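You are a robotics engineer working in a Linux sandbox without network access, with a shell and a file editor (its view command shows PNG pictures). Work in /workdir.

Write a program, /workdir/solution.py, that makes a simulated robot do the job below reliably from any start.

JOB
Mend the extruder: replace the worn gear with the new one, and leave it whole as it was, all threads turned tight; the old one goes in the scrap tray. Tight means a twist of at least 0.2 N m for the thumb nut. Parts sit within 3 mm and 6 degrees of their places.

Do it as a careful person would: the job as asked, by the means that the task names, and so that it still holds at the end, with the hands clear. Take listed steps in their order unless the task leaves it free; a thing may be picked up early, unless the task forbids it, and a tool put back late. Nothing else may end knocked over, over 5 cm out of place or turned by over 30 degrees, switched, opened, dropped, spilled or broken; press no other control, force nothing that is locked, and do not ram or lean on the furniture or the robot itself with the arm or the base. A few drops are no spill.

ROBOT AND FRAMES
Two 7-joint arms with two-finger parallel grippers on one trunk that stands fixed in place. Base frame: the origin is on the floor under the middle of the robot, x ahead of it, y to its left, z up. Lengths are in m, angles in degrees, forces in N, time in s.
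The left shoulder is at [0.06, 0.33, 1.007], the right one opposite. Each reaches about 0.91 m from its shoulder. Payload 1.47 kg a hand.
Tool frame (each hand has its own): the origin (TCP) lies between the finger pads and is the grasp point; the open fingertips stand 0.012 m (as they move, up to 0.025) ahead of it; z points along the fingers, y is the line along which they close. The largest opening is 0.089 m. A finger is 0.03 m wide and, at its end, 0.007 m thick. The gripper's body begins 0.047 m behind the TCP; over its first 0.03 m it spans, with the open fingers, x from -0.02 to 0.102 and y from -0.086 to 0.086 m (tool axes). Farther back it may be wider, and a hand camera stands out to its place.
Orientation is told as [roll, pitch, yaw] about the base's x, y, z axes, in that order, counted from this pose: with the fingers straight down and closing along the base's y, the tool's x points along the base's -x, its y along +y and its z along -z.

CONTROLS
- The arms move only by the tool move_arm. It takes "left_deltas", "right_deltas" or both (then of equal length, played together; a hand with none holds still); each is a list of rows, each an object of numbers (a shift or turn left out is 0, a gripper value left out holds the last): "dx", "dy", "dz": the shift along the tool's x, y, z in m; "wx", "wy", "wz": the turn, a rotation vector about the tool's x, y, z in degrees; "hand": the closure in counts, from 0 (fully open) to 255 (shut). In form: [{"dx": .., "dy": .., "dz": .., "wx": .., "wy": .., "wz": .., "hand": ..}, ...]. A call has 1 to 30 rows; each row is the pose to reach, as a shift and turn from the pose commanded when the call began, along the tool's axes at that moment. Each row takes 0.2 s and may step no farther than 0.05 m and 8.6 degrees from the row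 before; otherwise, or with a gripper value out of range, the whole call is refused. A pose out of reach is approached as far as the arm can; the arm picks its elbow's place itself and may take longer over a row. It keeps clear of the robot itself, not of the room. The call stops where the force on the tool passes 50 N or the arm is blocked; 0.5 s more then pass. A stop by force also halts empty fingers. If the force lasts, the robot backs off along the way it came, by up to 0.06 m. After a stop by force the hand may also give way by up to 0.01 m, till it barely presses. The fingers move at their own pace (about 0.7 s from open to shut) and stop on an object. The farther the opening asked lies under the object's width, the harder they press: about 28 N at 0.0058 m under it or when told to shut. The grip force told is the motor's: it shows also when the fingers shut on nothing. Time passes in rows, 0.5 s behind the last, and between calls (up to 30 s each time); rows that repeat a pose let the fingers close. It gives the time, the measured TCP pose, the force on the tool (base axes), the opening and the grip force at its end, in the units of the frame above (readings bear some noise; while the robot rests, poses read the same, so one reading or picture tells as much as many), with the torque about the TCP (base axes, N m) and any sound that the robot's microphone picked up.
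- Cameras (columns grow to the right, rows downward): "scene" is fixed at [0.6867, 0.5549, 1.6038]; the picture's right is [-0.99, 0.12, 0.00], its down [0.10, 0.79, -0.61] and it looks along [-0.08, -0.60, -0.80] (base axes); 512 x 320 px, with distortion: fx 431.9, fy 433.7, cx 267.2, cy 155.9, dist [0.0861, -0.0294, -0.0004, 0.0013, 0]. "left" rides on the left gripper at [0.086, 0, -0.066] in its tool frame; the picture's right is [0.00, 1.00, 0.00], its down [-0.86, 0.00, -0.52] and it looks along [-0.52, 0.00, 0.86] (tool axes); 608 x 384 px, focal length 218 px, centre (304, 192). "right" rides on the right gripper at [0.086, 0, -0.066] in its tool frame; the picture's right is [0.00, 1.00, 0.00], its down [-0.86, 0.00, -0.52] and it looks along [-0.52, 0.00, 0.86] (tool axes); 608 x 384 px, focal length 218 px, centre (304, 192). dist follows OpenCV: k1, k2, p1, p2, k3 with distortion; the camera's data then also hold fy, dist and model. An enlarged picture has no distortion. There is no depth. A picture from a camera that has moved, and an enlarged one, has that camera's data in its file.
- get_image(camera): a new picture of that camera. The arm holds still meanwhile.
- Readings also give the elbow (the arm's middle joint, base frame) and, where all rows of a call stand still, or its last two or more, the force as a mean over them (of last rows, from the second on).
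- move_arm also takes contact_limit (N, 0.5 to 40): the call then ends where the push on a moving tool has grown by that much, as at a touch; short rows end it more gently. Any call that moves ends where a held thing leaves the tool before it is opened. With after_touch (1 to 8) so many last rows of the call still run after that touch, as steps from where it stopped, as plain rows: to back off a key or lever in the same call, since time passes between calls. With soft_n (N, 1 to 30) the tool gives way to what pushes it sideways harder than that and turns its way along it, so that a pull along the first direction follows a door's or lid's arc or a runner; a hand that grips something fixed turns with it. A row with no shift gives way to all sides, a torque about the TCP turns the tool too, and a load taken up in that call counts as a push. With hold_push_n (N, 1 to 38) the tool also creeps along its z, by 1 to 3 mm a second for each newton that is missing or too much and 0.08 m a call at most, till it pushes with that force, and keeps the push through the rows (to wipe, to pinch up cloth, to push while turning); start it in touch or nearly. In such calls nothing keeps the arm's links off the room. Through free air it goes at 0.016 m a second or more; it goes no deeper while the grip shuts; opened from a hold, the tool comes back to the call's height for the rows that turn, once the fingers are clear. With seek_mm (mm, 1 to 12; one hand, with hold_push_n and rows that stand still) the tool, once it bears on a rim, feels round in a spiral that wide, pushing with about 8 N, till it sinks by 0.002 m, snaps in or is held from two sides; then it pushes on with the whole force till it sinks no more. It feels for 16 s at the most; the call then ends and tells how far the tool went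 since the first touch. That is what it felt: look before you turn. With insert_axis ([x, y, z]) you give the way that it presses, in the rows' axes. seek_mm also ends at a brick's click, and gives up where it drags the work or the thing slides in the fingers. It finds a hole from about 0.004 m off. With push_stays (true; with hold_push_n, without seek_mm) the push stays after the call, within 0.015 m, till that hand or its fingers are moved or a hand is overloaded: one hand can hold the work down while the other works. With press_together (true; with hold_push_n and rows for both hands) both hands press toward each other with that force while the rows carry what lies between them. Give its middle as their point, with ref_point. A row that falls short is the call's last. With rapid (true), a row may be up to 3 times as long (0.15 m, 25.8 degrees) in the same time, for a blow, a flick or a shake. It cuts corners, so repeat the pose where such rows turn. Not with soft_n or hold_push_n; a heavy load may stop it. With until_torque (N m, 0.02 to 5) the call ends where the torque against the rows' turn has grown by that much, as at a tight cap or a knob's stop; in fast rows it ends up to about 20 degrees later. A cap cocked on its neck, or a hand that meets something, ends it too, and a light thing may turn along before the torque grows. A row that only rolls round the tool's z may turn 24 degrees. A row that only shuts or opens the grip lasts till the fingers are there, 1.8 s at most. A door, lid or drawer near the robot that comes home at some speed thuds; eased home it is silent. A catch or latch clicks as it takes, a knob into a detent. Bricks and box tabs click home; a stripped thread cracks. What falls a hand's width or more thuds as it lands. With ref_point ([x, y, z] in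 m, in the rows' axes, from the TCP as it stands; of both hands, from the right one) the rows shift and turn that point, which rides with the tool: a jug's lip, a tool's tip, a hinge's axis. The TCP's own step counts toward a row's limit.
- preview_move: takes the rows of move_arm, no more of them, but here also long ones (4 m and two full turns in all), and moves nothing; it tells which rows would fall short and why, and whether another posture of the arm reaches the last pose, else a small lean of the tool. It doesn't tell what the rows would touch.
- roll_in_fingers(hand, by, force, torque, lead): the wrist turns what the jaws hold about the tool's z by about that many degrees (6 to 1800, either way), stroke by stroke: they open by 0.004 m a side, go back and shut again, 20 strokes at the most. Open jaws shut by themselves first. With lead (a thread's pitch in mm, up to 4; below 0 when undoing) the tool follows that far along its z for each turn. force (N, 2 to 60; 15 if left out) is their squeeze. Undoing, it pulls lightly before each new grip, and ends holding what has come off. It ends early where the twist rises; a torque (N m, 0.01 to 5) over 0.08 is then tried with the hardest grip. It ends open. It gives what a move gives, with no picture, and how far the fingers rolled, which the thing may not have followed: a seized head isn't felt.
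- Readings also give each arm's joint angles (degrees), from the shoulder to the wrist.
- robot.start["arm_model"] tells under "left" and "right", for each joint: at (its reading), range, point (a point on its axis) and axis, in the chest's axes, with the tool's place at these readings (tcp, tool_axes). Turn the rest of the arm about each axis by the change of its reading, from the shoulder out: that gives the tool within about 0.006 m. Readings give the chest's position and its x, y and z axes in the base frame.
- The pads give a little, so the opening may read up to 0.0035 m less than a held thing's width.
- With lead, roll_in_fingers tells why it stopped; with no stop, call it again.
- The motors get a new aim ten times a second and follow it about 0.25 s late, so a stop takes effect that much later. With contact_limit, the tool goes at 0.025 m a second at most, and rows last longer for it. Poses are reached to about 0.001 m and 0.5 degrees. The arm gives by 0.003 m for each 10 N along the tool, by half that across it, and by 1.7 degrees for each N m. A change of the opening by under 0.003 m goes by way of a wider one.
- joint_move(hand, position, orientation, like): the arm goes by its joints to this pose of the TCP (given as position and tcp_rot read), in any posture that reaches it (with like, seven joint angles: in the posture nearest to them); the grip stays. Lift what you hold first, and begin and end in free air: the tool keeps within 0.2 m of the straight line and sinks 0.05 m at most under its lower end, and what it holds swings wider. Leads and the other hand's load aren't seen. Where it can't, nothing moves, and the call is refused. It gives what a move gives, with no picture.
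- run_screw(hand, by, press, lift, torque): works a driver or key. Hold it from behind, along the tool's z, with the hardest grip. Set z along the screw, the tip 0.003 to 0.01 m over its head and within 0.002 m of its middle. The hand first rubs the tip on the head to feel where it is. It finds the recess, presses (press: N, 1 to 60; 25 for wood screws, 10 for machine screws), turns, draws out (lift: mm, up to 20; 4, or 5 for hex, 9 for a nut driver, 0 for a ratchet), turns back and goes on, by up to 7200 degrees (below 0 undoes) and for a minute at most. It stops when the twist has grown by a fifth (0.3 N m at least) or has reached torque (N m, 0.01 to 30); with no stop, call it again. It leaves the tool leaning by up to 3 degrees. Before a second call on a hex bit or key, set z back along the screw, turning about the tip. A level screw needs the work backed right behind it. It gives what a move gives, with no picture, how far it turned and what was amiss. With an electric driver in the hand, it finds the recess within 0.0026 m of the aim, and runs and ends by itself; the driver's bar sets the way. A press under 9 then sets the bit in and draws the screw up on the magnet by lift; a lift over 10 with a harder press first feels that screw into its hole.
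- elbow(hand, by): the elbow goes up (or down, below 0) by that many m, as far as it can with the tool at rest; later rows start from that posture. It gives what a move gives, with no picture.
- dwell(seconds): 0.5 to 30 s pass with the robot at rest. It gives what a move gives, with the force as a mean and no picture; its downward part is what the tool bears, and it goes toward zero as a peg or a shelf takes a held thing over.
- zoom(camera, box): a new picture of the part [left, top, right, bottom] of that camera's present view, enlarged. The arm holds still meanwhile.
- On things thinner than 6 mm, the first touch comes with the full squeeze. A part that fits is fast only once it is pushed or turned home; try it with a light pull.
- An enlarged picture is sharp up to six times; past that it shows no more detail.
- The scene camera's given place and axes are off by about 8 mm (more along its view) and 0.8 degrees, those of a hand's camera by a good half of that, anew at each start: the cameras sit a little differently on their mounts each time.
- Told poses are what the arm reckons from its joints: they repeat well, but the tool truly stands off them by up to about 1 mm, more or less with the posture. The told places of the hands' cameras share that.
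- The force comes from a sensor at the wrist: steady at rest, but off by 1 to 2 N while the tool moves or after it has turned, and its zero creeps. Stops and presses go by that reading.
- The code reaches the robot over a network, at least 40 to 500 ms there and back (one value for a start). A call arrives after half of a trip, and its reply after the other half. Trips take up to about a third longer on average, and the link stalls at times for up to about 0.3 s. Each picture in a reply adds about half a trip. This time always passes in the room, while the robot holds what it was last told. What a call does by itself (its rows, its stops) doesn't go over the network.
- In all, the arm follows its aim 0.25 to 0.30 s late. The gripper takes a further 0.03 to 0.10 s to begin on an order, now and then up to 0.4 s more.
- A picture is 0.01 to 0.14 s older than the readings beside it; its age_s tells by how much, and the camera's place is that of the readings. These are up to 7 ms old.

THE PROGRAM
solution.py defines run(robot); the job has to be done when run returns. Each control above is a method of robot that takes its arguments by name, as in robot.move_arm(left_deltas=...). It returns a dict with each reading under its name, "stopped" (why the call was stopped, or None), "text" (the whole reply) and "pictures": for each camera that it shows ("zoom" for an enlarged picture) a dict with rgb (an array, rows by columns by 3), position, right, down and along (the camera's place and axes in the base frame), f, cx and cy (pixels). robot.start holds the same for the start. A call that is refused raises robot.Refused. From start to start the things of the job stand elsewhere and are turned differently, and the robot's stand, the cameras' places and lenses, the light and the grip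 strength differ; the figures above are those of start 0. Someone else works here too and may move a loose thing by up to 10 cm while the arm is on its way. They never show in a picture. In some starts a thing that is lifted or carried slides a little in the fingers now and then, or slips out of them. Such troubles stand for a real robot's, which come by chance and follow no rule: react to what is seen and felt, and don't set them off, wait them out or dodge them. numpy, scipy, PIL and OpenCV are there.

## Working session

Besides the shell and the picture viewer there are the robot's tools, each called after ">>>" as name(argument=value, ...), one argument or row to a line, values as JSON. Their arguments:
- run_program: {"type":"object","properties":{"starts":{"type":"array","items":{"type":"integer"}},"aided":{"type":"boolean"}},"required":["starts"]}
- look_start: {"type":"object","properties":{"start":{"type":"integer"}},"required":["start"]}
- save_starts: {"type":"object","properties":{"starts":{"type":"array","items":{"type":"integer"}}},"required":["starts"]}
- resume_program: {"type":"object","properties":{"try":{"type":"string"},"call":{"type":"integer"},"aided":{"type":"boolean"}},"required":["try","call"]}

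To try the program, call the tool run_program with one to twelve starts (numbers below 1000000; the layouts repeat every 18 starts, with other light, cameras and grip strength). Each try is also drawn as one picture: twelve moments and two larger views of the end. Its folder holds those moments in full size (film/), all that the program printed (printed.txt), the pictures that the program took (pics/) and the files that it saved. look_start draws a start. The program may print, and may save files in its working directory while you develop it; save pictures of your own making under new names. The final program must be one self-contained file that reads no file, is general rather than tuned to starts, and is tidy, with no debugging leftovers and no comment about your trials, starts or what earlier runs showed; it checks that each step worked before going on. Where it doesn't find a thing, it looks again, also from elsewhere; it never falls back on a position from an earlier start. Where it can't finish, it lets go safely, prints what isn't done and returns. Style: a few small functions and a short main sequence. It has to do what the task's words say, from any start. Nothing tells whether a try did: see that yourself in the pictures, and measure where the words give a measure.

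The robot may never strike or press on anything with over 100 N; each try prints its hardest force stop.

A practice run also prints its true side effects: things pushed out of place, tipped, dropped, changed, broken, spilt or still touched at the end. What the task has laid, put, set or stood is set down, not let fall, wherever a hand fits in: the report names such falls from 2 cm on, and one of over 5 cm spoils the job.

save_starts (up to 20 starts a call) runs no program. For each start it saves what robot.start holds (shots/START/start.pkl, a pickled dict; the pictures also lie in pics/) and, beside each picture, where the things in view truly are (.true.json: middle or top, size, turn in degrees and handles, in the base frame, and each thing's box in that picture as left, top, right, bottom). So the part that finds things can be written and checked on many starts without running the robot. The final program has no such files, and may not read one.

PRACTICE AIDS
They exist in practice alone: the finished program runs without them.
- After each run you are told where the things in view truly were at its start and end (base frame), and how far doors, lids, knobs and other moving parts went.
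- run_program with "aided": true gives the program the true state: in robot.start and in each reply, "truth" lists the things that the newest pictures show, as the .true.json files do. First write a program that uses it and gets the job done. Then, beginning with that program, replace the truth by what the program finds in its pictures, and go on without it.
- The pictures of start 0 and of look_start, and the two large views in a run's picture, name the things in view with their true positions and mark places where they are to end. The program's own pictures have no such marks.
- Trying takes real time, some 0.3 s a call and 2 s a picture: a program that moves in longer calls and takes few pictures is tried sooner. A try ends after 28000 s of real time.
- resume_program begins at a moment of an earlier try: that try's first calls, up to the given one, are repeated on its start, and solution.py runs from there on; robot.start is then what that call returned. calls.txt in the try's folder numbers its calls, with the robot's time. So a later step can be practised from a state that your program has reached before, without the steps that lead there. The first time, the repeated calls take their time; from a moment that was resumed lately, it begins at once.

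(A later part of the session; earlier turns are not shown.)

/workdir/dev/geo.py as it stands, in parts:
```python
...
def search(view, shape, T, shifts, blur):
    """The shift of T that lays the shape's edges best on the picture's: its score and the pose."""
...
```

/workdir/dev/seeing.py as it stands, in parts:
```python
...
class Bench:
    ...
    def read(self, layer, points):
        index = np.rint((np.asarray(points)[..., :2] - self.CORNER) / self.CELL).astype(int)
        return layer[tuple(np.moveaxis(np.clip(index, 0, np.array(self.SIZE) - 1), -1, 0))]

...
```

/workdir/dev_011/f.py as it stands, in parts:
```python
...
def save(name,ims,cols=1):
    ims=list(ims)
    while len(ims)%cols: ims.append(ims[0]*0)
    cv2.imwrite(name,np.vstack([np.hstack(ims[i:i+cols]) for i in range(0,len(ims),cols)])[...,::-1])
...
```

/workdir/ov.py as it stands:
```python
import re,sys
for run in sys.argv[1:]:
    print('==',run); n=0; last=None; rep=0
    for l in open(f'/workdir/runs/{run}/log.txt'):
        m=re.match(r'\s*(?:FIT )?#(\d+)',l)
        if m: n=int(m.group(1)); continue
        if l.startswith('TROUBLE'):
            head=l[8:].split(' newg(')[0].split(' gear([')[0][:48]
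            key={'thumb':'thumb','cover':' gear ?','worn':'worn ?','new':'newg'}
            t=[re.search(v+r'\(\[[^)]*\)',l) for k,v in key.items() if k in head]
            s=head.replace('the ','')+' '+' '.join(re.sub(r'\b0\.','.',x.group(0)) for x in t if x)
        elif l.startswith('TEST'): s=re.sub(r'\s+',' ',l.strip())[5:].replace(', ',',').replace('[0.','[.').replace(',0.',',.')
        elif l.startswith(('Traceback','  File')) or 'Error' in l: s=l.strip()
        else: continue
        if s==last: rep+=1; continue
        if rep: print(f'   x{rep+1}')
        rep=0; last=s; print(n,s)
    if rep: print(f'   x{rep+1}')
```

```bash
cd /workdir; ./lg.sh 012_start0 268 286 | grep -v "^#[0-9]* travel"; echo; ./lg.sh 012_start5 268 306 | grep -v "^#[0-9]* travel"; echo; ./lg.sh 012_start10 300 322| grep -v "^#[0-9]* travel"; echo;  ./lg.sh 012_start10 686 717; echo; ./lg.sh 012_start12 256 275
```

```text
#268 nut sight_held .93 at [437. 39.3 778.3] yaw -37.4 lean 99.2 intool [-8. . 23.1] true ([.436,.04,.779],-40.0,100)
#269 set_down<lay_a p[450 28 778] r[0 -30 143] F[-1 0 0] gap26.1
#270 lower<set_down p[450 28 770] r[0 -30 142] gap26.1 STOP row 5 : touch
#271 grip<let_gop[449.5 28.2 770. ] r[0 -30 142] gap39.6
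#272 rise<let_gop[449.3 28.7 800.2] r[0 -30 142] gap39.9
#273 nut sight .86 at [439.9 42.2 751.4] yaw -36.5 lean 89.4 intool [9.6 -4.6 50.2] true ([.44,.042,.752],-126.0,90)
#277 nut sight .75 at [440.9 41.6 746.1] yaw -36.3 lean 93.3 intool [-32.8 -1.1 53.9] true ([.44,.042,.752],-126.0,90)
#281 nut sight .89 at [440.2 42.2 751.3] yaw -36.6 lean 89.3 intool [1.4 .1 53. ] true ([.44,.042,.752],-126.0,90)
#285 nut sight .76 at [440.8 41.9 746.3] yaw -36.2 lean 93.2 intool [-32.8 -.1 52.9] true ([.44,.042,.752],-126.0,90)
TROUBLE the thumb nut looks different each time
#286 grip<back_offp[424.4 53.4 805.7] r[0 50 144] gap51.5

#268 set_down<lay_a p[434 54 777] r[0 -30 -134] gap26.0
#269 lower<set_down p[434 54 769] r[0 -30 -134] gap26.0 STOP row 5 : touch
#270 grip<let_gop[433.9 53.5 769.2] r[0 -30 -134] gap39.6
#271 rise<let_gop[433.6 53.4 799. ] r[0 -30 -134] gap40.0
#272 nut sight .84 at [418.1 45.2 752. ] yaw 44.7 lean 90.3 intool [9.2 -5.1 49. ] true ([.418,.045,.752],-45.0,90)
#276 nut sight .79 at [419.1 44.4 749.6] yaw 44.7 lean 93.7 intool [-31. 1.4 50.9] true ([.418,.045,.752],-45.0,90)
#277 approach<take p[406 32 783] r[0 50 -135] gap39.6
#278 approach<take p[406 31 767] r[0 50 -135] F[0 0 1] gap40.0 STOP row 7 : touch
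TROUBLE the fingers met something at the thumb nut
#279 grip<back_offp[406.1 32.1 767. ] r[0 50 -135] gap52.0
#280 lower<back_off p[406 32 797] r[0 50 -135] gap52.0
#284 nut sight .94 at [418.2 45. 752.4] yaw 44.3 lean 90.0 intool [1. -.3 55.4] true ([.418,.045,.752],-45.0,90)
#285 approach<take p[417 43 790] r[0 0 -135] gap40.0
#286 approach<take p[417 44 770] r[0 0 -135] gap40.0
#287 grip<close_onp[417. 44. 770.2] r[0 0 -136] gap24.0
#288 lower<lift p[417 43 780] r[0 0 -136] gap24.0
#289 nut sight_held .91 at [418.1 44.5 762.3] yaw 44.2 lean 90.2 intool [1.4 .1 18.2] true ([.418,.045,.762],-46.0,90)
#294 nut sight_held .89 at [419.8 40.1 778.2] yaw 45.7 lean 90.3 intool [1.4 .1 18.3] true ([.42,.04,.778],-44.0,90)
#295 set_down<lay_a p[419 39 778] r[0 0 -134] gap24.0
#296 lower<set_down p[420 40 770] r[0 0 -134] gap24.0 STOP row 5 : touch
#297 grip<let_gop[419.4 39.7 770.2] r[0 0 -134] gap39.2
#298 rise<let_gop[419.8 39.5 800.2] r[0 0 -134] gap39.2
#299 nut sight .94 at [420.1 40.9 752.3] yaw 45.8 lean 90.0 intool [1.3 -.8 48.3] true ([.42,.041,.752],-44.0,90)
#303 nut sight .81 at [420.7 40.6 749.7] yaw 44.4 lean 93.4 intool [-31.2 1. 51.3] true ([.42,.041,.752],-44.0,90)
#304 approach<take p[408 28 782] r[0 50 -134] gap39.2
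#305 approach<take p[408 28 767] r[0 50 -134] F[0 0 1] gap39.2 STOP row 7 : touch
TROUBLE the fingers met something at the thumb nut
#306 grip<back_offp[408.3 27.9 767.2] r[0 50 -134] gap51.2

#300 lower<set_down p[354 -23 770] r[0 -1 130] gap24.0 STOP row 5 : touch
#301 grip<let_gop[353.8 -22.6 770.3] r[0 -1 130] gap39.1
#302 rise<let_gop[352.8 -22.6 800.9] r[0 -1 130] gap39.1
#303 nut sight .86 at [356.3 -24.5 751.3] yaw -49.8 lean 89.8 intool [3.7 -1. 48. ] true ([.354,-.025,.752],-140.0,90)
#307 nut sight .90 at [356.5 -24.6 751.7] yaw -49.9 lean 89.7 intool [2.2 .2 58.2] true ([.354,-.025,.752],-140.0,90)
#308 approach<take p[354 -22 791] r[0 0 130] gap39.1
#309 approach<take p[354 -22 771] r[0 0 130] gap39.1
#310 grip<close_onp[353.5 -22. 771.2] r[0 0 130] gap24.0
#311 lower<lift p[354 -22 781] r[0 0 130] F[0 0 -1] gap24.0
#312 nut sight_held .84 at [356.2 -23.5 761.4] yaw -50.0 lean 89.3 intool [2.1 -.1 18.7] true ([.354,-.024,.762],-140.0,90)
#317 nut sight_held .86 at [356.5 -24.1 778. ] yaw -50.5 lean 90.4 intool [2.3 -.1 18.5] true ([.354,-.024,.779],-140.0,89)
#318 set_down<lay_a p[353 -22 780] r[0 -1 130] gap24.0
#319 lower<set_down p[353 -22 771] r[0 -1 130] gap24.0 STOP row 5 : touch
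#320 grip<let_gop[353.4 -22.1 771. ] r[0 -1 130] gap39.1
#321 rise<let_gop[352.4 -21.9 801.3] r[0 -1 130] gap39.1
#322 nut sight .83 at [356.3 -23.8 751.8] yaw -50.3 lean 89.7 intool [3.6 -.5 48.6] true ([.353,-.024,.752],-140.0,90)

#686 grip<back_offp[535.1 61.8 809.7] r[0 -30 110] gap44.4
#687 lower<back_off p[535 62 840] r[0 -30 110] gap44.4
#688 travel<hoverp[534.9 62.5 889.6] r[0 -30 110] gap43.9
#689 travel<hoverp[535.3 61.7 890.3] r[0 -30 110] gap32.4
#690 travel<hover p[535 62 809] r[0 -30 110] gap32.4
#691 gear sight .76 at [534.6 74.2 749.5] yaw -.0 lean 179.4 intool [18.5 -2.9 57.3] true ([.532,.074,.75],-103.0,0)
#692 approach<take p[538 63 789] r[0 -30 110] gap32.4
#693 approach<take p[538 63 770] r[0 -30 110] gap32.4
#694 grip<close_onp[538.3 62.5 771.3] r[0 -30 110] F[0 0 4] gap18.0
#695 lower<lift p[538 62 792] r[0 -30 110] gap18.0
#696 gear sight_held .67 at [534.4 74.9 770.2] yaw -.0 lean 179.8 intool [-1.3 -.2 24.6] true ([.532,.075,.771],-101.0,0)
#697 travel<set_downp[538.1 63.4 890.6] r[0 -30 110] F[0 0 -1] gap18.0
#698 travel<set_downp[374. -10.6 890.3] r[0 50 133] F[0 -2 0] gap18.0
#699 travel<set_dow p[374 -10 794] r[0 50 133] F[0 0 -1] gap18.0
#701 gear sight_held .66 at [388.4 -23.4 776.3] yaw -22.6 lean 99.7 intool [-1.3 -.3 24.7] true ([.386,-.024,.776],-121.0,80)
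#702 set_down<lay_a p[375 -10 783] r[0 50 133] F[0 0 1] gap18.0 STOP row 6 : touch
TROUBLE the new gear did not come to stand
#703 lower<back_off p[374 -11 813] r[0 50 133] gap18.0
#704 travel<set_downp[374.2 -10.8 889.2] r[0 50 133] F[0 0 -1] gap18.0
#705 travel<set_downp[373.8 -27.7 889.2] r[0 50 131] F[0 0 -1] gap18.0
#706 travel<set_dow p[374 -27 793] r[0 50 131] gap18.0
#708 gear sight_held .64 at [386.9 -40.3 776. ] yaw -23.4 lean 99.9 intool [-1.3 -.3 24.7] true ([.384,-.041,.776],-122.0,79)
#709 set_down<lay_a p[374 -27 782] r[0 50 131] gap18.0 STOP row 6 : touch
TROUBLE the new gear did not come to stand
#710 lower<back_off p[374 -26 813] r[0 50 131] F[0 0 -1] gap18.0
#711 travel<set_downp[374.4 -25.8 889.3] r[0 50 131] gap18.0
#712 travel<set_downp[499.1 142.4 889.3] r[0 50 157] F[0 0 -1] gap18.0
#713 travel<set_dow p[499 142 792] r[0 50 157] gap18.0
#715 gear sight_held .63 at [516.2 135.7 774.7] yaw 2.9 lean 100.1 intool [-1.3 -.3 24.7] true ([.514,.135,.774],-96.0,79)
#716 set_down<lay_a p[498 142 781] r[0 50 157] F[0 1 0] gap18.0 STOP row 6 : touch
TROUBLE the new gear did not come to stand
TEST righting new gear ([.514,.135,.763],-96.0,79)
#717 travel<set_downp[497.6 142.6 889.9] r[0 50 157] gap18.0

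#256 travel<hoverp[383.2 68. 890.1] r[0 -30 -70] gap39.2
#257 travel<hoverp[424.5 122.2 890. ] r[0 50 -100] gap32.4
#258 travel<hover p[425 122 812] r[0 50 -100] gap32.4
#259 gear sight .92 at [427.4 138.5 754.9] yaw .0 lean 179.6 intool [-34.1 -.5 49. ] true ([.427,.138,.754],90.0,0)
#260 travel<hoverp[424.7 122.3 889.9] r[0 50 -100] gap32.4
#261 travel<hoverp[414.4 130.4 889.8] r[0 50 -150] gap32.4
#262 travel<hover p[415 130 811] r[0 50 -150] gap32.4
#263 gear sight .86 at [427.8 138.3 754.7] yaw .0 lean 179.7 intool [-34.5 .1 47.9] true ([.427,.138,.754],90.0,0)
#264 approach<take p[416 130 791] r[0 50 -150] gap32.4
#265 approach<take p[416 131 772] r[0 50 -150] F[0 1 0] gap32.0
#266 grip<close_onp[415.1 130.2 771.9] r[0 50 -150] F[-1 1 3] gap20.0
#267 lower<lift p[416 130 794] r[0 50 -150] gap20.0
#268 gear sight_held .92 at [428. 137.7 776.3] yaw -.1 lean 179.5 intool [-4.4 .1 22.3] true ([.428,.137,.775],90.0,0)
#269 travel<set_downp[415.5 130.1 889.5] r[0 50 -150] F[0 0 -1] gap18.0
#270 travel<set_downp[414.9 -14.9 889.9] r[0 -30 -138] gap18.0
#271 travel<set_dow p[415 -14 803] r[0 -29 -138] F[-2 0 2] gap18.0 STOP row 20 : touch
TROUBLE the hand did not get there (stopped in row 20 (right hand): the force on
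#272 lower<back_off p[415 -14 833] r[0 -30 -138] gap18.0
#273 travel<set_downp[416.1 -13.8 889.5] r[0 -30 -138] F[0 0 -1] gap18.0
#274 travel<set_downp[448.6 -47.1 889.3] r[0 -30 -144] gap18.0
#275 travel<set_dow p[449 -48 803] r[0 -30 -144] F[1 1 0] gap18.0 STOP row 20 : touch
TROUBLE the hand did not get there (stopped in row 20 (right hand): the force on
```

```bash
cd /workdir; ls runs/012_start10/film; python3 - <<'E'
from PIL import Image
import glob
fs=sorted(glob.glob('/workdir/runs/012_start10/film/*'))
im=Image.open('/workdir/runs/012_start10/film.png'); print(im.size)
w,h=im.size; im.crop((0,int(h*.55),w,h)).save('/tmp/a.png')
E
grep -n "^ *70[0-2]\b" runs/012_start10/calls.txt | cut -c1-200 | head; head -3 runs/012_start10/calls.txt | cut -c1-200
```

```text
00_0s.png
01_52s.png
02_104s.png
03_167s.png
04_267s.png
05_426s.png
06_610s.png
07_813s.png
08_1000s.png
09_1232s.png
10_1527s.png
11_1872s.png
(1280, 1000)
700:700 1531.4 s get_image
701:701 1531.7 s zoom
702:702 1534.5 s move_arm
1 1.9 s joint_move
2 3.2 s joint_move
3 4.6 s move_arm
```

View /tmp/a.png

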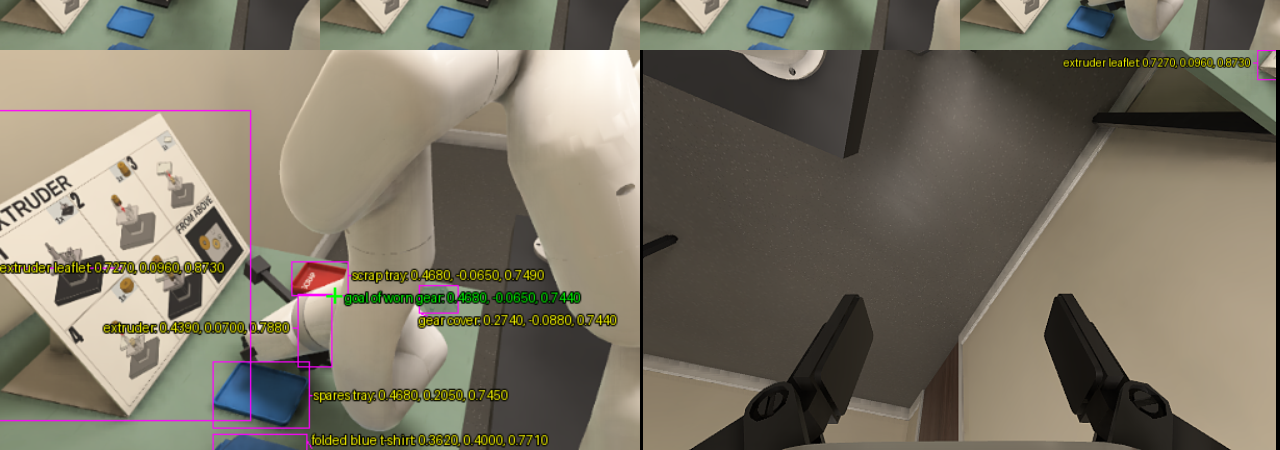

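```bash
cd /workdir; python3 ov.py 012_start{1,2,4,9,13,14,16,17} | grep -v "^1[0-9] found new gear\|^[0-9] found new" | cut -c1-120
```

```text
== 012_start1
77 drop thumb nut near [504.3 96.4 888.9]
79 thumb nut has slipped out of fingers thumb([-.177,.347,.007],155.0,180)
98 thumb nut is nowhere to be seen thumb([-.177,.347,.007],155.0,180)
105 found thumb nut [1059.7 -45.7 751.1] tilt 92 ([-0.177,.347,.007],155.0,180)
108 thumb nut is not where it should be thumb([-.177,.347,.007],155.0,180)
129 found thumb nut [1132.4 -89.4 733.3] tilt 91 ([-0.177,.347,.007],155.0,180)
132 thumb nut is not where it should be thumb([-.177,.347,.007],155.0,180)
152 found thumb nut [1039.5 -110.7 769.9] tilt 90 ([-0.177,.347,.007],155.0,180)
156 thumb nut is not where it should be thumb([-.177,.347,.007],155.0,180)
176 thumb nut is nowhere to be seen thumb([-.177,.347,.007],155.0,180)
   x11
== 012_start2
77 drop thumb nut near [540. 159.8 800.5]
80 thumb nut has slipped out of fingers thumb([.518,.099,.75],152.0,42)
87 found thumb nut [515.9 100.6 748.6] tilt 42 ([.518,.099,.75],152.0,42)
116 drop cover near [517. 76.9 888.3]
118 cover has slipped out of fingers  gear([.521,.093,.751],-154.0,10)
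123 found cover [519.6 94.4 749. ] tilt 8 ([.521,.093,.751],-154.0,10)
154 drop worn gear near [531.1 -57.7 888.3]
156 worn gear has slipped out of fingers worn([.539,-.044,.754],178.0,0)
164 found worn gear [538.2 -42.7 755.1] tilt 0 ([.539,-0.044,.754],178.0,0)
190 new gear is not where it should be newg([.79,.004,.75],-83.0,0)
196 found new gear [789.3 4.8 748.7] tilt 0 ([.79,.004,.75],-83.0,0)
224 drop new gear near [607.3 125. 888.3]
226 new gear has slipped out of fingers newg([.609,.129,.764],-118.0,0)
231 found new gear [607.9 128. 765.4] tilt 1 ([.609,.129,.764],-118.0,0)
== 012_start4
78 drop thumb nut near [488. 51.8 861.3]
81 thumb nut has slipped out of fingers thumb([.52,.034,.747],-108.0,180)
89 found thumb nut [522.1 34.3 749.8] tilt 180 ([.52,.034,.747],-108.0,180)
99 thumb nut has slipped out of fingers thumb([.523,.092,.752],-33.0,90)
105 found thumb nut [525.2 93.4 748.3] tilt 90 ([.523,.092,.752],-33.0,90)
115 fingers met something at thumb nut thumb([.523,.092,.752],-33.0,90)
   x2
141 found thumb nut [539.2 102.8 748.2] tilt 179 ([.538,.103,.747],-112.0,180)
165 fingers met something at thumb nut thumb([.531,.215,.752],-103.0,90)
177 thumb nut has slipped out of fingers thumb([.553,.267,.752],68.0,90)
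183 found thumb nut [554.3 266.4 752.9] tilt 90 ([.553,.267,.752],68.0,90)
189 fingers met something at thumb nut thumb([.553,.267,.752],68.0,90)
216 fingers met something at thumb nut thumb([.53,.215,.752],76.0,90)
   x4
348 drop cover near [464.1 72. 890.5]
350 cover has slipped out of fingers  gear([.471,.076,.744],-139.0,0)
361 found cover [472.2 76.4 744.3] tilt 0 ([.471,.076,.744],-139.0,0)
368 fingers did not close on cover  gear([.421,.16,.744],-142.0,0)
374 cover is not where it should be  gear([.421,.16,.744],-142.0,0)
380 found cover [420.5 161.9 742.8] tilt 1 ([.421,.16,.744],-142.0,0)
409 worn gear has slipped out of fingers worn([.607,.058,.81],-138.0,0)
422 found worn gear [608.3 58.9 811.7] tilt 0 ([.607,.058,.81],-138.0,0)
432 drop worn gear near [576.8 9.1 890.5]
434 worn gear has slipped out of fingers worn([.601,.018,.764],106.0,95)
458 found worn gear [603.6 18. 776.8] tilt 96 ([.601,.018,.764],106.0,95)
461 worn gear is not where it should be worn([.601,.018,.764],106.0,95)
471 found worn gear [603.7 19.4 769.7] tilt 94 ([.601,.018,.764],106.0,95)
477 hand did not get there (stopped in row 14 (l 
   x6
524 hand did not get there (stopped in row 15 (l 
   x7
== 012_start9
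86 drop thumb nut near [534.7 10.6 890. ]
88 thumb nut has slipped out of fingers thumb([.546,.014,.834],-121.0,12)
97 found thumb nut [545.6 14.3 832.3] tilt 7 ([.546,.014,.834],-121.0,12)
126 drop cover near [524.2 132.3 803.3]
129 cover has slipped out of fingers  gear([.522,.133,.744],-120.0,0)
135 found cover [521.4 132.7 743.9] tilt 0 ([.522,.133,.744],-120.0,0)
144 cover has slipped out of fingers  gear([.522,.134,.744],-120.0,0)
149 found cover [521.4 133.2 743.9] tilt 0 ([.522,.134,.744],-120.0,0)
180 drop worn gear near [ 473.9 -111.9 890. ]
182 worn gear has slipped out of fingers worn([.441,-.137,.754],-152.0,0)
189 found worn gear [ 440.9 -136.5 755. ] tilt 2 ([.441,-0.137,.754],-152.0,0)
217 new gear has slipped out of fingers newg([.385,.0,.75],-83.0,0)
222 found new gear [386.1 0.4 751.7] tilt 1 ([.385,.0,.75],-83.0,0)
231 drop new gear near [423.4 -2.9 890. ]
233 new gear has slipped out of fingers newg([.41,-.002,.75],-95.0,0)
238 found new gear [410.5 -1.8 751.5] tilt 0 ([.41,-0.002,.75],-95.0,0)
280 cover did not go down onto its seat  gear([.537,-.012,.838],-135.0,1)
== 012_start13
76 drop thumb nut near [507.4 66.4 888.7]
78 thumb nut has slipped out of fingers thumb([.574,.088,.751],1.0,53)
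84 found thumb nut [569. 86.8 743.8] tilt 4 ([.574,.088,.751],1.0,53)
88 thumb nut is not where it should be thumb([.574,.088,.751],1.0,53)
94 found thumb nut [574.7 92.6 736.7] tilt 45 ([.574,.088,.751],1.0,53)
102 thumb nut is not where it should be thumb([.574,.088,.751],1.0,53)
108 found thumb nut [575.2 88.3 745.5] tilt 51 ([.574,.088,.751],1.0,53)
132 fingers met something at thumb nut thumb([.482,.088,.752],-119.0,90)
162 fingers met something at thumb nut thumb([.515,.103,.752],-116.0,90)
189 fingers met something at thumb nut thumb([.484,.088,.752],-120.0,90)
   x2
243 fingers met something at thumb nut thumb([.483,.088,.752],-120.0,90)
270 fingers met something at thumb nut thumb([.484,.088,.752],-120.0,90)
297 fingers met something at thumb nut thumb([.483,.088,.752],-120.0,90)
324 fingers met something at thumb nut thumb([.484,.087,.752],-120.0,90)
351 fingers met something at thumb nut thumb([.484,.088,.752],-119.0,90)
   x2
405 fingers met something at thumb nut thumb([.484,.088,.752],-120.0,90)
   x2
459 fingers met something at thumb nut thumb([.484,.088,.752],-119.0,90)
== 012_start14
104 drop cover near [522.4 42.6 890.4]
106 cover has slipped out of fingers  gear([.525,.037,.744],-125.0,0)
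111 found cover [524.8 35.4 744.1] tilt 0 ([.525,.037,.744],-125.0,0)
129 cover is not where it should be  gear([.52,.061,.744],-125.0,0)
137 found cover [540.3 -73.6 860. ] tilt 30 ([.52,.061,.744],-125.0,0)
139 cover is not where it should be  gear([.52,.061,.744],-125.0,0)
144 found cover [520.9 60. 744.6] tilt 1 ([.52,.061,.744],-125.0,0)
175 drop worn gear near [ 526.6 -100.9 890.4]
177 worn gear has slipped out of fingers worn([.411,-.11,.75],.0,95)
185 found worn gear [ 412.5 -110.1 751.6] tilt 94 ([.411,-0.11,.75],.0,95)
232 drop new gear near [682.8 -40.5 890.4]
234 new gear has slipped out of fingers newg([.685,-.033,.754],53.0,0)
243 found new gear [685.4 -35.1 755.3] tilt 0 ([.685,-0.033,.754],53.0,0)
296 drop thumb nut near [514.2 -70.9 890.4]
298 thumb nut has slipped out of fingers thumb([.389,.032,.747],103.0,180)
303 found thumb nut [391.4 29.2 748.9] tilt 180 ([.389,.032,.747],103.0,180)
== 012_start16
97 drop cover near [396.2 20.1 797.8]
100 cover has slipped out of fingers  gear([.395,.019,.744],-149.0,0)
109 found cover [534.7 -11.2 797.4] tilt 164 ([.395,.019,.744],-149.0,0)
118 cover did not come away  gear([.395,.019,.744],-149.0,0)
132 cover looks different each time  gear([.395,.019,.744],-149.0,0)
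147 cover did not come away  gear([.395,.019,.744],-149.0,0)
162 cover looks different each time  gear([.395,.019,.744],-149.0,0)
183 cover did not come away  gear([.395,.019,.744],-149.0,0)
190 fingers met something at cover  gear([.395,.019,.744],-149.0,0)
199 hand did not get there (stopped in row 10 (l 
   x3
221 hand did not get there (stopped in row 11 (l 
229 hand did not get there (stopped in row 10 (l 
237 hand did not get there (stopped in row 11 (l 
   x2
245 hand did not get there (stopped in row 13 (l 
250 hand did not get there (stopped in row 12 (l 
== 012_start17
77 drop thumb nut near [489.1 37.2 889. ]
79 thumb nut has slipped out of fingers thumb([.549,.06,.761],-30.0,180)
87 found thumb nut [547.3 59.3 764.1] tilt 179 ([.549,.06,.761],-30.0,180)
90 hand did not get there (stopped in row 13 (l 
98 fingers met something at thumb nut thumb([.549,.06,.761],-30.0,180)
104 hand did not get there (stopped in row 12 (l 
110 hand did not get there (stopped in row 14 (l 
   x2
121 hand did not get there (stopped in row 12 (l 
127 hand did not get there (stopped in row 13 (l 
133 hand did not get there (stopped in row 12 (l 
   x3
149 hand did not get there (stopped in row 14 (l 
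154 hand did not get there (stopped in row 9 (le 
158 hand did not get there (stopped in row 11 (l 
162 hand did not get there (stopped in row 13 (l 
   x2
```

```bash
cd /workdir; python3 - <<'E'
import re,glob
for f in sorted(glob.glob('runs/009_*/log.txt')+glob.glob('runs/01[012]_*/log.txt')):
    L=open(f).read().split('\n'); t0=None; test=False; prev=None
    for i,l in enumerate(L):
        if 'close_on' in l and 'h255' in l: t0=int(re.search(r' t(\d+)',l).group(1)); test=False; p0=re.search(r'p\[([^\]]*)\]',l).group(1)
        if l.startswith('TEST drop'): test=True
        if l.startswith('  #'): prev=l
        if l.startswith('TROUBLE') and 'slipped' in l and not test:
            name=re.search(r'the (.*?) has',l).group(1)
            key={'thumb nut':'thumb','cover':' gear ?','worn gear':'worn ?','new gear':'newg'}[name]
            m=re.search(key+r'\((\[[^)]*)\)',l)
            P=lambda s:[round(float(x)) for x in s.split()]
            print(f[5:-8],name,'dt',int(re.search(r' t(\d+)',prev).group(1))-t0,re.sub('_dropping_play<|feel<','',prev.split()[2])[:16],'from',P(p0),'at',P(re.search(r'p\[([^\]]*)\]',prev).group(1)),m and m.group(1).replace('0.','.'))
E
```

```text
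009_start15 new gear dt 24 travel<set_down< from [734, -18, 774] at [635, 136, 799] None
009_start4 thumb nut dt 21 travel<set_down< from [637, 64, 865] at [519, 139, 794] None
009_start7 cover dt 10 travel<line_up<f from [303, 120, 764] at [440, 70, 880] None
009_start9 worn gear dt 14 travel<overviews from [536, -14, 836] at [535, -13, 990] None
010_start0 thumb nut dt 9 travel<set_down< from [634, 178, 769] at [568, 106, 889] [.571,.111,.747],67.0,180
010_start0 thumb nut dt 5 travel<set_down< from [521, 47, 768] at [522, 47, 884] [.507,.039,.747],77.0,180
010_start1 thumb nut dt 6 travel<set_down< from [540, 149, 768] at [539, 149, 883] [.455,.145,.747],-153.0,180
010_start4 thumb nut dt 4 travel<set_down< from [525, 142, 769] at [525, 143, 780] [.525,.142,.747],-139.0,0
010_start4 cover dt 8 travel<set_down< from [482, 132, 764] at [504, 197, 891] [.49,.155,.744],-13.0,0
010_start4 cover dt 7 travel<set_down< from [492, 155, 764] at [496, 155, 892] [.49,.155,.744],-13.0,0
010_start5 thumb nut dt 28 travel<hover from [540, 16, 765] at [657, 57, 810] [.545,.029,.747],158.0,180
011_start18 thumb nut dt 8 travel<line_up<s from [590, 137, 769] at [646, 101, 891] [.63,.109,.747],-85.0,0
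011_start22 cover dt 6 travel<set_down< from [608, 58, 846] at [546, 65, 890] [.508,.049,.751],-102.0,163
011_start23 thumb nut dt 5 travel<line_up<s from [524, -31, 769] at [524, -31, 890] [.583,-.1,.747],11.0,0
011_start27 cover dt 6 travel<line_up<f from [413, 108, 764] at [412, 108, 891] [.412,.107,.744],-114.0,0
011_start29 thumb nut dt 5 travel<line_up<s from [468, 88, 769] at [468, 89, 881] [.48,.079,.747],-6.0,0
011_start30 new gear dt 2 lower<lift<take from [426, 138, 780] at [426, 137, 801] [.429,.138,.754],96.0,0
011_start30 thumb nut dt 2 lower<lift<take from [367, 6, 768] at [367, 5, 778] [.368,.006,.747],-81.0,0
012_start0 cover dt 11 travel<set_dow from [439, 91, 766] at [486, 59, 847] [.472,.075,.774],-145.0,90
012_start0 new gear dt 6 travel<set_down< from [560, 186, 769] at [561, 187, 890] [.584,.134,.75],31.0,95
012_start0 new gear dt 3 lower<lift from [552, 182, 771] at [552, 182, 790] [.546,.184,.75],-105.0,95
012_start0 new gear dt 15 set_down<lay_a from [552, 182, 770] at [550, 184, 780] [.534,.171,.75],93.0,95
012_start0 new gear dt 7 travel<set_down< from [538, 166, 770] at [538, 166, 891] [.357,.142,.485],144.0,63
012_start10 thumb nut dt 48 travel<hover from [344, -9, 768] at [535, 62, 810] [.382,-.025,.747],114.0,0
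012_start12 new gear dt 84 travel<hover from [415, 130, 772] at [488, 21, 876] [.473,.105,.75],113.0,0
012_start4 thumb nut dt 9 travel<set_down< from [517, 25, 771] at [515, 93, 892] [.523,.092,.752],-33.0,90
012_start4 thumb nut dt 6 travel<set_down< from [530, 217, 772] at [530, 217, 892] [.553,.267,.752],68.0,90
012_start4 worn gear dt 3 lower<lift from [608, 58, 837] at [607, 59, 859] [.607,.058,.81],-138.0,0
012_start9 cover dt 6 travel<set_down< from [522, 132, 762] at [521, 132, 889] [.522,.134,.744],-12.0,0
012_start9 new gear dt 5 travel<line_up<f from [391, 19, 776] at [391, 18, 889] [.385,.0,.75],-83.0,0
```

```bash
cd /workdir; ls; ls dev runs; wc -l dev/*.py; cat dev/build.sh
```

```text
base.py
dev
dev_009
dev_011
k2.py
kin.py
lg.sh
m.py
ov.py
pics
runs
s1.png
s2.png
shares.py
sheet.py
shots
solution.py
start0
dev:
C1.npy
build.sh
dbg.py
ds.py
ed.py
ev1.py
ev1far.py
ev2.py
ev3.py
ev4.py
ev5.py
f.py
f010.py
geo.py
hand.py
head.py
job.py
job_010.py
seeing.py
solution_008.py
t1.py
t10.py
t11.py
t12.py
t13.py
t14.py
t15.py
t16.py
t17.py
t2.py
t3.py
t4.py
t5.py
t6.py
t7.py
t8.py
t9.py
util.py
v1.py
v2.py
x1.py
x2.py

runs:
002_start0
003_start1
004_start1
005_start1
006_start0
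006_start5
007_start1
008_start0
008_start1
008_start2
008_start5
009_start10
009_start11
009_start12
009_start13
009_start14
009_start15
009_start3
009_start4
009_start6
009_start7
009_start8
009_start9
010_start0
010_start1
010_start10
010_start12
010_start13
010_start14
010_start16
010_start17
010_start2
010_start4
010_start5
010_start9
011_start18
011_start19
011_start20
011_start21
011_start22
011_start23
011_start24
011_start27
011_start29
011_start30
011_start32
011_start33
012_start0
012_start1
012_start10
012_start12
012_start13
012_start14
012_start16
012_start17
012_start2
012_start4
012_start5
012_start9
    83 dev/dbg.py
    14 dev/ds.py
     5 dev/ed.py
    31 dev/ev1.py
    31 dev/ev1far.py
    30 dev/ev2.py
    13 dev/ev3.py
    16 dev/ev4.py
     8 dev/ev5.py
    25 dev/f.py
    25 dev/f010.py
   264 dev/geo.py
   175 dev/hand.py
     5 dev/head.py
   774 dev/job.py
   699 dev/job_010.py
   102 dev/seeing.py
  1074 dev/solution_008.py
    15 dev/t1.py
    17 dev/t10.py
    25 dev/t11.py
    34 dev/t12.py
    19 dev/t13.py
    10 dev/t14.py
    14 dev/t15.py
    14 dev/t16.py
    20 dev/t17.py
    25 dev/t2.py
    17 dev/t3.py
    27 dev/t4.py
    28 dev/t5.py
    17 dev/t6.py
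    20 dev/t7.py
    13 dev/t8.py
    13 dev/t9.py
    52 dev/util.py
    12 dev/v1.py
     7 dev/v2.py
    11 dev/x1.py
    81 dev/x2.py
  3865 total
#!/bin/bash
cd /workdir/dev; cat head.py geo.py seeing.py hand.py job.py "$@" > ../solution.py; python3 -c "import ast;ast.parse(open('/workdir/solution.py').read())" && wc -l ../solution.py
```

```bash
cd /workdir/dev; cat head.py geo.py
```

```text
"""Mends the extruder: nut off, cover off, worn gear to the scrap tray, new gear on, cover on, nut tight.

One arm does the work. Things are spotted by colour and then measured by laying their edges on
enlarged pictures of the hand's camera, anew before every grasp and every fitting.
"""
from collections import deque

import cv2
import numpy as np
from scipy import ndimage
from scipy.spatial.transform import Rotation

MM = 0.001
UP = np.array([0.0, 0.0, 1.0])


# ---------------------------------------------------------------- poses (4 x 4 matrices)

def pose(position=(0, 0, 0), turn=(0, 0, 0)):
    """A pose from a position and a rotation vector in degrees."""
    T = np.eye(4)
    T[:3, :3] = Rotation.from_rotvec(turn, degrees=True).as_matrix()
    T[:3, 3] = position
    return T


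def shifted(T, by):
    return pose(by) @ T


def spin(degrees):
    return pose(turn=(0, 0, degrees))


def leaning(degrees):
    """A turn about y. On the tool, one above 0 raises the camera's side."""
    return pose(turn=(0, degrees, 0))


def lean_of(T):
    return np.degrees(np.arccos(np.clip(T[2, 2], -1, 1)))


def turn_of(T):
    return Rotation.from_matrix(T[:3, :3]).as_rotvec(degrees=True)


def yaw_of(T):
    return np.degrees(np.arctan2(-T[0, 1], T[1, 1]))


def wrap(angle, period=360):
    return (angle + period / 2) % period - period / 2


def carry(T, points):
    return np.asarray(points, float) @ T[:3, :3].T + T[:3, 3]


inv = np.linalg.inv
FINGERS_DOWN = leaning(180)


def tool_pose(position, yaw):
    return pose(position, (0, 0, yaw)) @ FINGERS_DOWN


# ---------------------------------------------------------------- shapes, given in mm

class Prism:
    """A convex outline drawn out along z. A clear one hides nothing, a blank one shows no edges."""

    def __init__(self, outline, z0, z1, clear=False, blank=False):
        outline, n = np.array(outline, float) * MM, len(outline)
        low, high = (np.c_[outline, np.full(n, z * MM)] for z in (z0, z1))
        side = np.roll(low, -1, 0) - low
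        outward = np.cross(side, UP) / np.linalg.norm(side, axis=1, keepdims=True)
        self.normals = np.r_[outward, [-UP, UP]]
        self.offsets = np.r_[(outward * low).sum(1), -z0 * MM, z1 * MM]
        k = np.arange(n)
        self.starts = np.r_[low, high, low]
        self.spans = np.r_[side, side, high - low]
        self.faces = np.c_[np.r_[k, k, k], np.r_[[n] * n, [n + 1] * n, (k - 1) % n]]
        self.smooth = np.r_[[clear] * 2 * n, [clear or n > 8] * n]
        self.clear, self.blank = clear, blank

    def edges(self, eye, spacing):
        """Points on the edges that face the eye, and their directions."""
        facing = (self.normals @ eye > self.offsets)[self.faces].sum(1)
        shown = (facing == 1) | ((facing == 2) & ~self.smooth)
        starts, spans = self.starts[shown], self.spans[shown]
        lengths = np.linalg.norm(spans, axis=1)
        ends = np.cumsum(lengths)
        along = np.arange(spacing / 2, ends[-1], spacing)
        k = np.searchsorted(ends, along)
        part = 1 - (ends[k] - along) / lengths[k]
        return starts[k] + spans[k] * part[:, None], spans[k] / lengths[k, None]

    def distance(self, points):
        return (points @ self.normals.T - self.offsets).max(-1)

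    def hides(self, eye, points):
        rate = (points - eye) @ self.normals.T + 1e-12
        t = (self.offsets - 0.05 * MM - self.normals @ eye) / rate
        return np.where(rate < 0, t, 0).max(1) < np.where(rate > 0, t, 1).min(1)


def disc(radius, z0, z1, at=(0, 0), sides=32, **kind):
    a = np.arange(sides) * 2 * np.pi / sides
    return Prism(np.c_[np.cos(a), np.sin(a)] * radius + at, z0, z1, **kind)


def block(length, width, z0, z1, at=(0, 0), rounded=0, **kind):
    a = np.radians([90 * k + step for k in range(4) for step in ((0, 30, 60, 90) if rounded else (45,))])
    corners = np.repeat([(1, 1), (-1, 1), (-1, -1), (1, -1)], len(a) // 4, 0)
    outline = corners * (length / 2 - rounded, width / 2 - rounded) + np.c_[np.cos(a), np.sin(a)] * rounded
    return Prism(outline + at, z0, z1, **kind)


# ---------------------------------------------------------------- pictures

class View:
    """A picture with its camera's pose, and what is known to stand in the way in it."""

    def __init__(self, picture, correction=np.eye(4)):
        self.rgb, self.f = picture["rgb"], picture["f"]
        self.centre = np.array([picture["cx"], picture["cy"]]) - 0.5
        told = pose(picture["position"])
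        axes = np.c_[picture["right"], picture["down"], picture["along"]]
        told[:3, :3] = Rotation.from_matrix(axes).as_matrix()
        self.camera = told @ correction
        self.eye = self.camera[:3, 3]
        self.in_the_way, self.slopes = [], {}
        self.gain = np.ones(self.rgb.shape[:2] + (1,), np.float32)

    def pixels(self, points):
        p = (np.asarray(points) - self.eye) @ self.camera[:3, :3]
        return self.f * p[..., :2] / np.maximum(p[..., 2:], 1e-3) + self.centre

    def on_level(self, pixels, height):
        """Where the rays through these pixels meet the level plane of that height."""
        flat = (np.asarray(pixels, float) - self.centre) / self.f
        rays = np.concatenate([flat, np.ones_like(flat[..., :1])], -1) @ self.camera[:3, :3].T
        return self.eye + rays * (height - self.eye[2]) / rays[..., 2:]

    def pixel_size(self, point):
        return (point - self.eye) @ self.camera[:3, 2] / self.f

    def edges(self, shape, T, spacing=4):
        """The shape's visible edge points and directions, in its own frame."""
        eye = carry(inv(T), self.eye)
        spacing *= self.pixel_size(T[:3, 3])
        points, along = map(np.concatenate, zip(*(p.edges(eye, spacing) for p in shape if not p.blank)))
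        uv = self.pixels(carry(T, points))
        seen = ((uv > 3) & (uv < np.array(self.rgb.shape[1::-1]) - 4)).all(1)
        for other, place in [(shape, T)] + self.in_the_way:
            for prism in other:
                if not prism.clear:
                    seen &= ~prism.hides(carry(inv(place), self.eye), carry(inv(place) @ T, points))
        return points[seen], along[seen]

    def normals(self, points, along):
        t = self.pixels(points + 1e-4 * along) - self.pixels(points)
        return t[..., ::-1] * (1, -1) / (np.linalg.norm(t, axis=-1, keepdims=True) + 1e-9)

    def gradients(self, blur):
        if blur not in self.slopes:
            soft = cv2.GaussianBlur(np.log(self.rgb.astype(np.float32) + 25), (0, 0), 0.7)
            slopes = [np.gradient(soft, axis=k) * self.gain * 2.5 * blur for k in (1, 0)]
            self.slopes[blur] = [cv2.GaussianBlur(g, (0, 0), np.sqrt(blur ** 2 - 0.5)) for g in slopes]
        return self.slopes[blur]

    def bring_out_faint_edges(self, but=False):
        """For a clear thing: raises the contrast, and blanks the edges of what is known to lie behind it."""
        blank = np.zeros(self.rgb.shape[:2], bool) | but
        for shape, T in self.in_the_way:
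            u, v = self.pixels(carry(T, self.edges(shape, T, spacing=1)[0])).round().astype(int).T
            blank[v, u] = True
        self.gain = np.float32(2.5) * ~ndimage.binary_dilation(blank, iterations=4)[..., None]

    def hidden(self):
        """The pixels that the known things cover."""
        mask = np.zeros(self.rgb.shape[:2], np.uint8)
        for shape, T in self.in_the_way:
            for prism in shape:
                corners = np.clip(self.pixels(carry(T, prism.starts)), -5000, 5000)
                cv2.fillConvexPoly(mask, cv2.convexHull(corners.round().astype(np.int32)), 1)
        return ndimage.binary_dilation(mask, iterations=2)


def sample(image, uv):
    uv = uv.astype(np.float32)
    return cv2.remap(image, uv[..., 0], uv[..., 1], cv2.INTER_LINEAR)


def sharpness(gradients, uv, normals):
    """How clearly an edge runs across these normals at these pixels, from 0 to 1."""
    gx, gy = (sample(g, uv) for g in gradients)
    nx, ny = normals[..., :1].astype(np.float32), normals[..., 1:].astype(np.float32)
    across = np.linalg.norm(gx * nx + gy * ny, axis=-1)
    along = np.linalg.norm(gx * ny - gy * nx, axis=-1)
    step = np.maximum(across - along, 0)
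    return step / (step + 0.15)


def search(view, shape, T, shifts, blur):
    """The shift of T that lays the shape's edges best on the picture's: its score and the pose."""
    points, along = view.edges(shape, T, spacing=8)
    if len(points) < 10:
        return 0.0, T
    points, along = carry(T, points), along @ T[:3, :3].T
    uv = view.pixels(points + shifts[:, None])
    score = sharpness(view.gradients(blur), uv, view.normals(points, along)).mean(1)
    return score.max(), shifted(T, shifts[score.argmax()])


def refine(view, shape, T, freedom):
    """Draws a shape's edges onto the picture's. freedom: the likely error of T along (mm) and about
    (degrees) its own axes. Gives the pose and the share of the edges that were found."""
    start, gradients = T, view.gradients(1.0)
    scale = np.r_[[MM] * 3, [1] * 3] * freedom
    change, steps = np.zeros(6), np.arange(-12, 12.1, 0.5)
    moved = lambda c: start @ pose((c * scale)[:3], (c * scale)[3:])
    for width in (5, 4, 3, 2, 1.5, 1, 1, 0.8):
        points, along = view.edges(shape, T)
        if len(points) < 10:
            return start, 0.0
        uv = view.pixels(carry(T, points))
        normals = view.normals(carry(T, points), along @ T[:3, :3].T)
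        edge = sharpness(gradients, uv[:, None] + steps[:, None] * normals[:, None], normals[:, None])
        peak = (edge == ndimage.maximum_filter1d(edge, 5, axis=1)) * edge ** 2
        slope = np.stack([((view.pixels(carry(moved(change + 0.01 * e), points)) - uv) * normals).sum(1) * 100
                          for e in np.eye(6)], 1)
        step = np.zeros(6)
        for _ in range(4):
            pull = peak * np.exp(-0.5 * ((steps - (slope @ step)[:, None]) / width) ** 2)
            pull /= pull.sum(1, keepdims=True) + 0.04
            stiffness = slope.T * pull.sum(1) @ slope
            prior = 4 * width ** 2
            step = np.linalg.solve(stiffness + prior * np.eye(6), slope.T @ (pull @ steps) - prior * change)
        change = change + step
        T = moved(change)
    found = peak[:, np.abs(steps) <= 1.5].max(1) > 0.08
    counted = found | (sample(view.gain, uv[None])[0] > 0)
    unhidden = len(shape[0].edges(carry(inv(T), view.eye), 4 * view.pixel_size(T[:3, 3]))[0])
    return T, found.sum() / max(counted.sum(), 0.4 * unhidden)


def locate(view, shape, T, reach, depth, freedom, turns=(np.eye(4),)):
    """Searches round T, by reach on the level and by depth along the line of sight, in each of the turns."""
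    ray = T[:3, 3] - view.eye
    distance, pixel = np.linalg.norm(ray), view.pixel_size(T[:3, 3])
    radius = max(np.linalg.norm(prism.starts[:, :2], axis=1).max() for prism in shape)
    starts = [T @ turn for turn in turns]
    if shape[0].clear:
        view.bring_out_faint_edges()
    while True:
        blur = max(2.0, reach / pixel / 10)
        step = 1.5 * blur * pixel
        stride = step * distance / radius
        level = np.linspace(-reach, reach, 2 * int(np.ceil(reach / step)) + 1)
        deep = np.linspace(-depth, depth, 2 * int(np.ceil(depth / stride)) + 1)
        x, y, d = np.array(np.meshgrid(level, level, deep)).reshape(3, -1)
        shifts = np.c_[x, y, 0 * x] + d[:, None] * ray / distance
        starts = [best for _, best in sorted((search(view, shape, start, shifts, blur) for start in starts),
                                             key=lambda found: -found[0])[:3]]
        if blur == 2.0:
            return max((refine(view, shape, start, freedom) for start in starts), key=lambda found: found[1])
        reach, depth = 1.5 * step, min(depth, stride)
```

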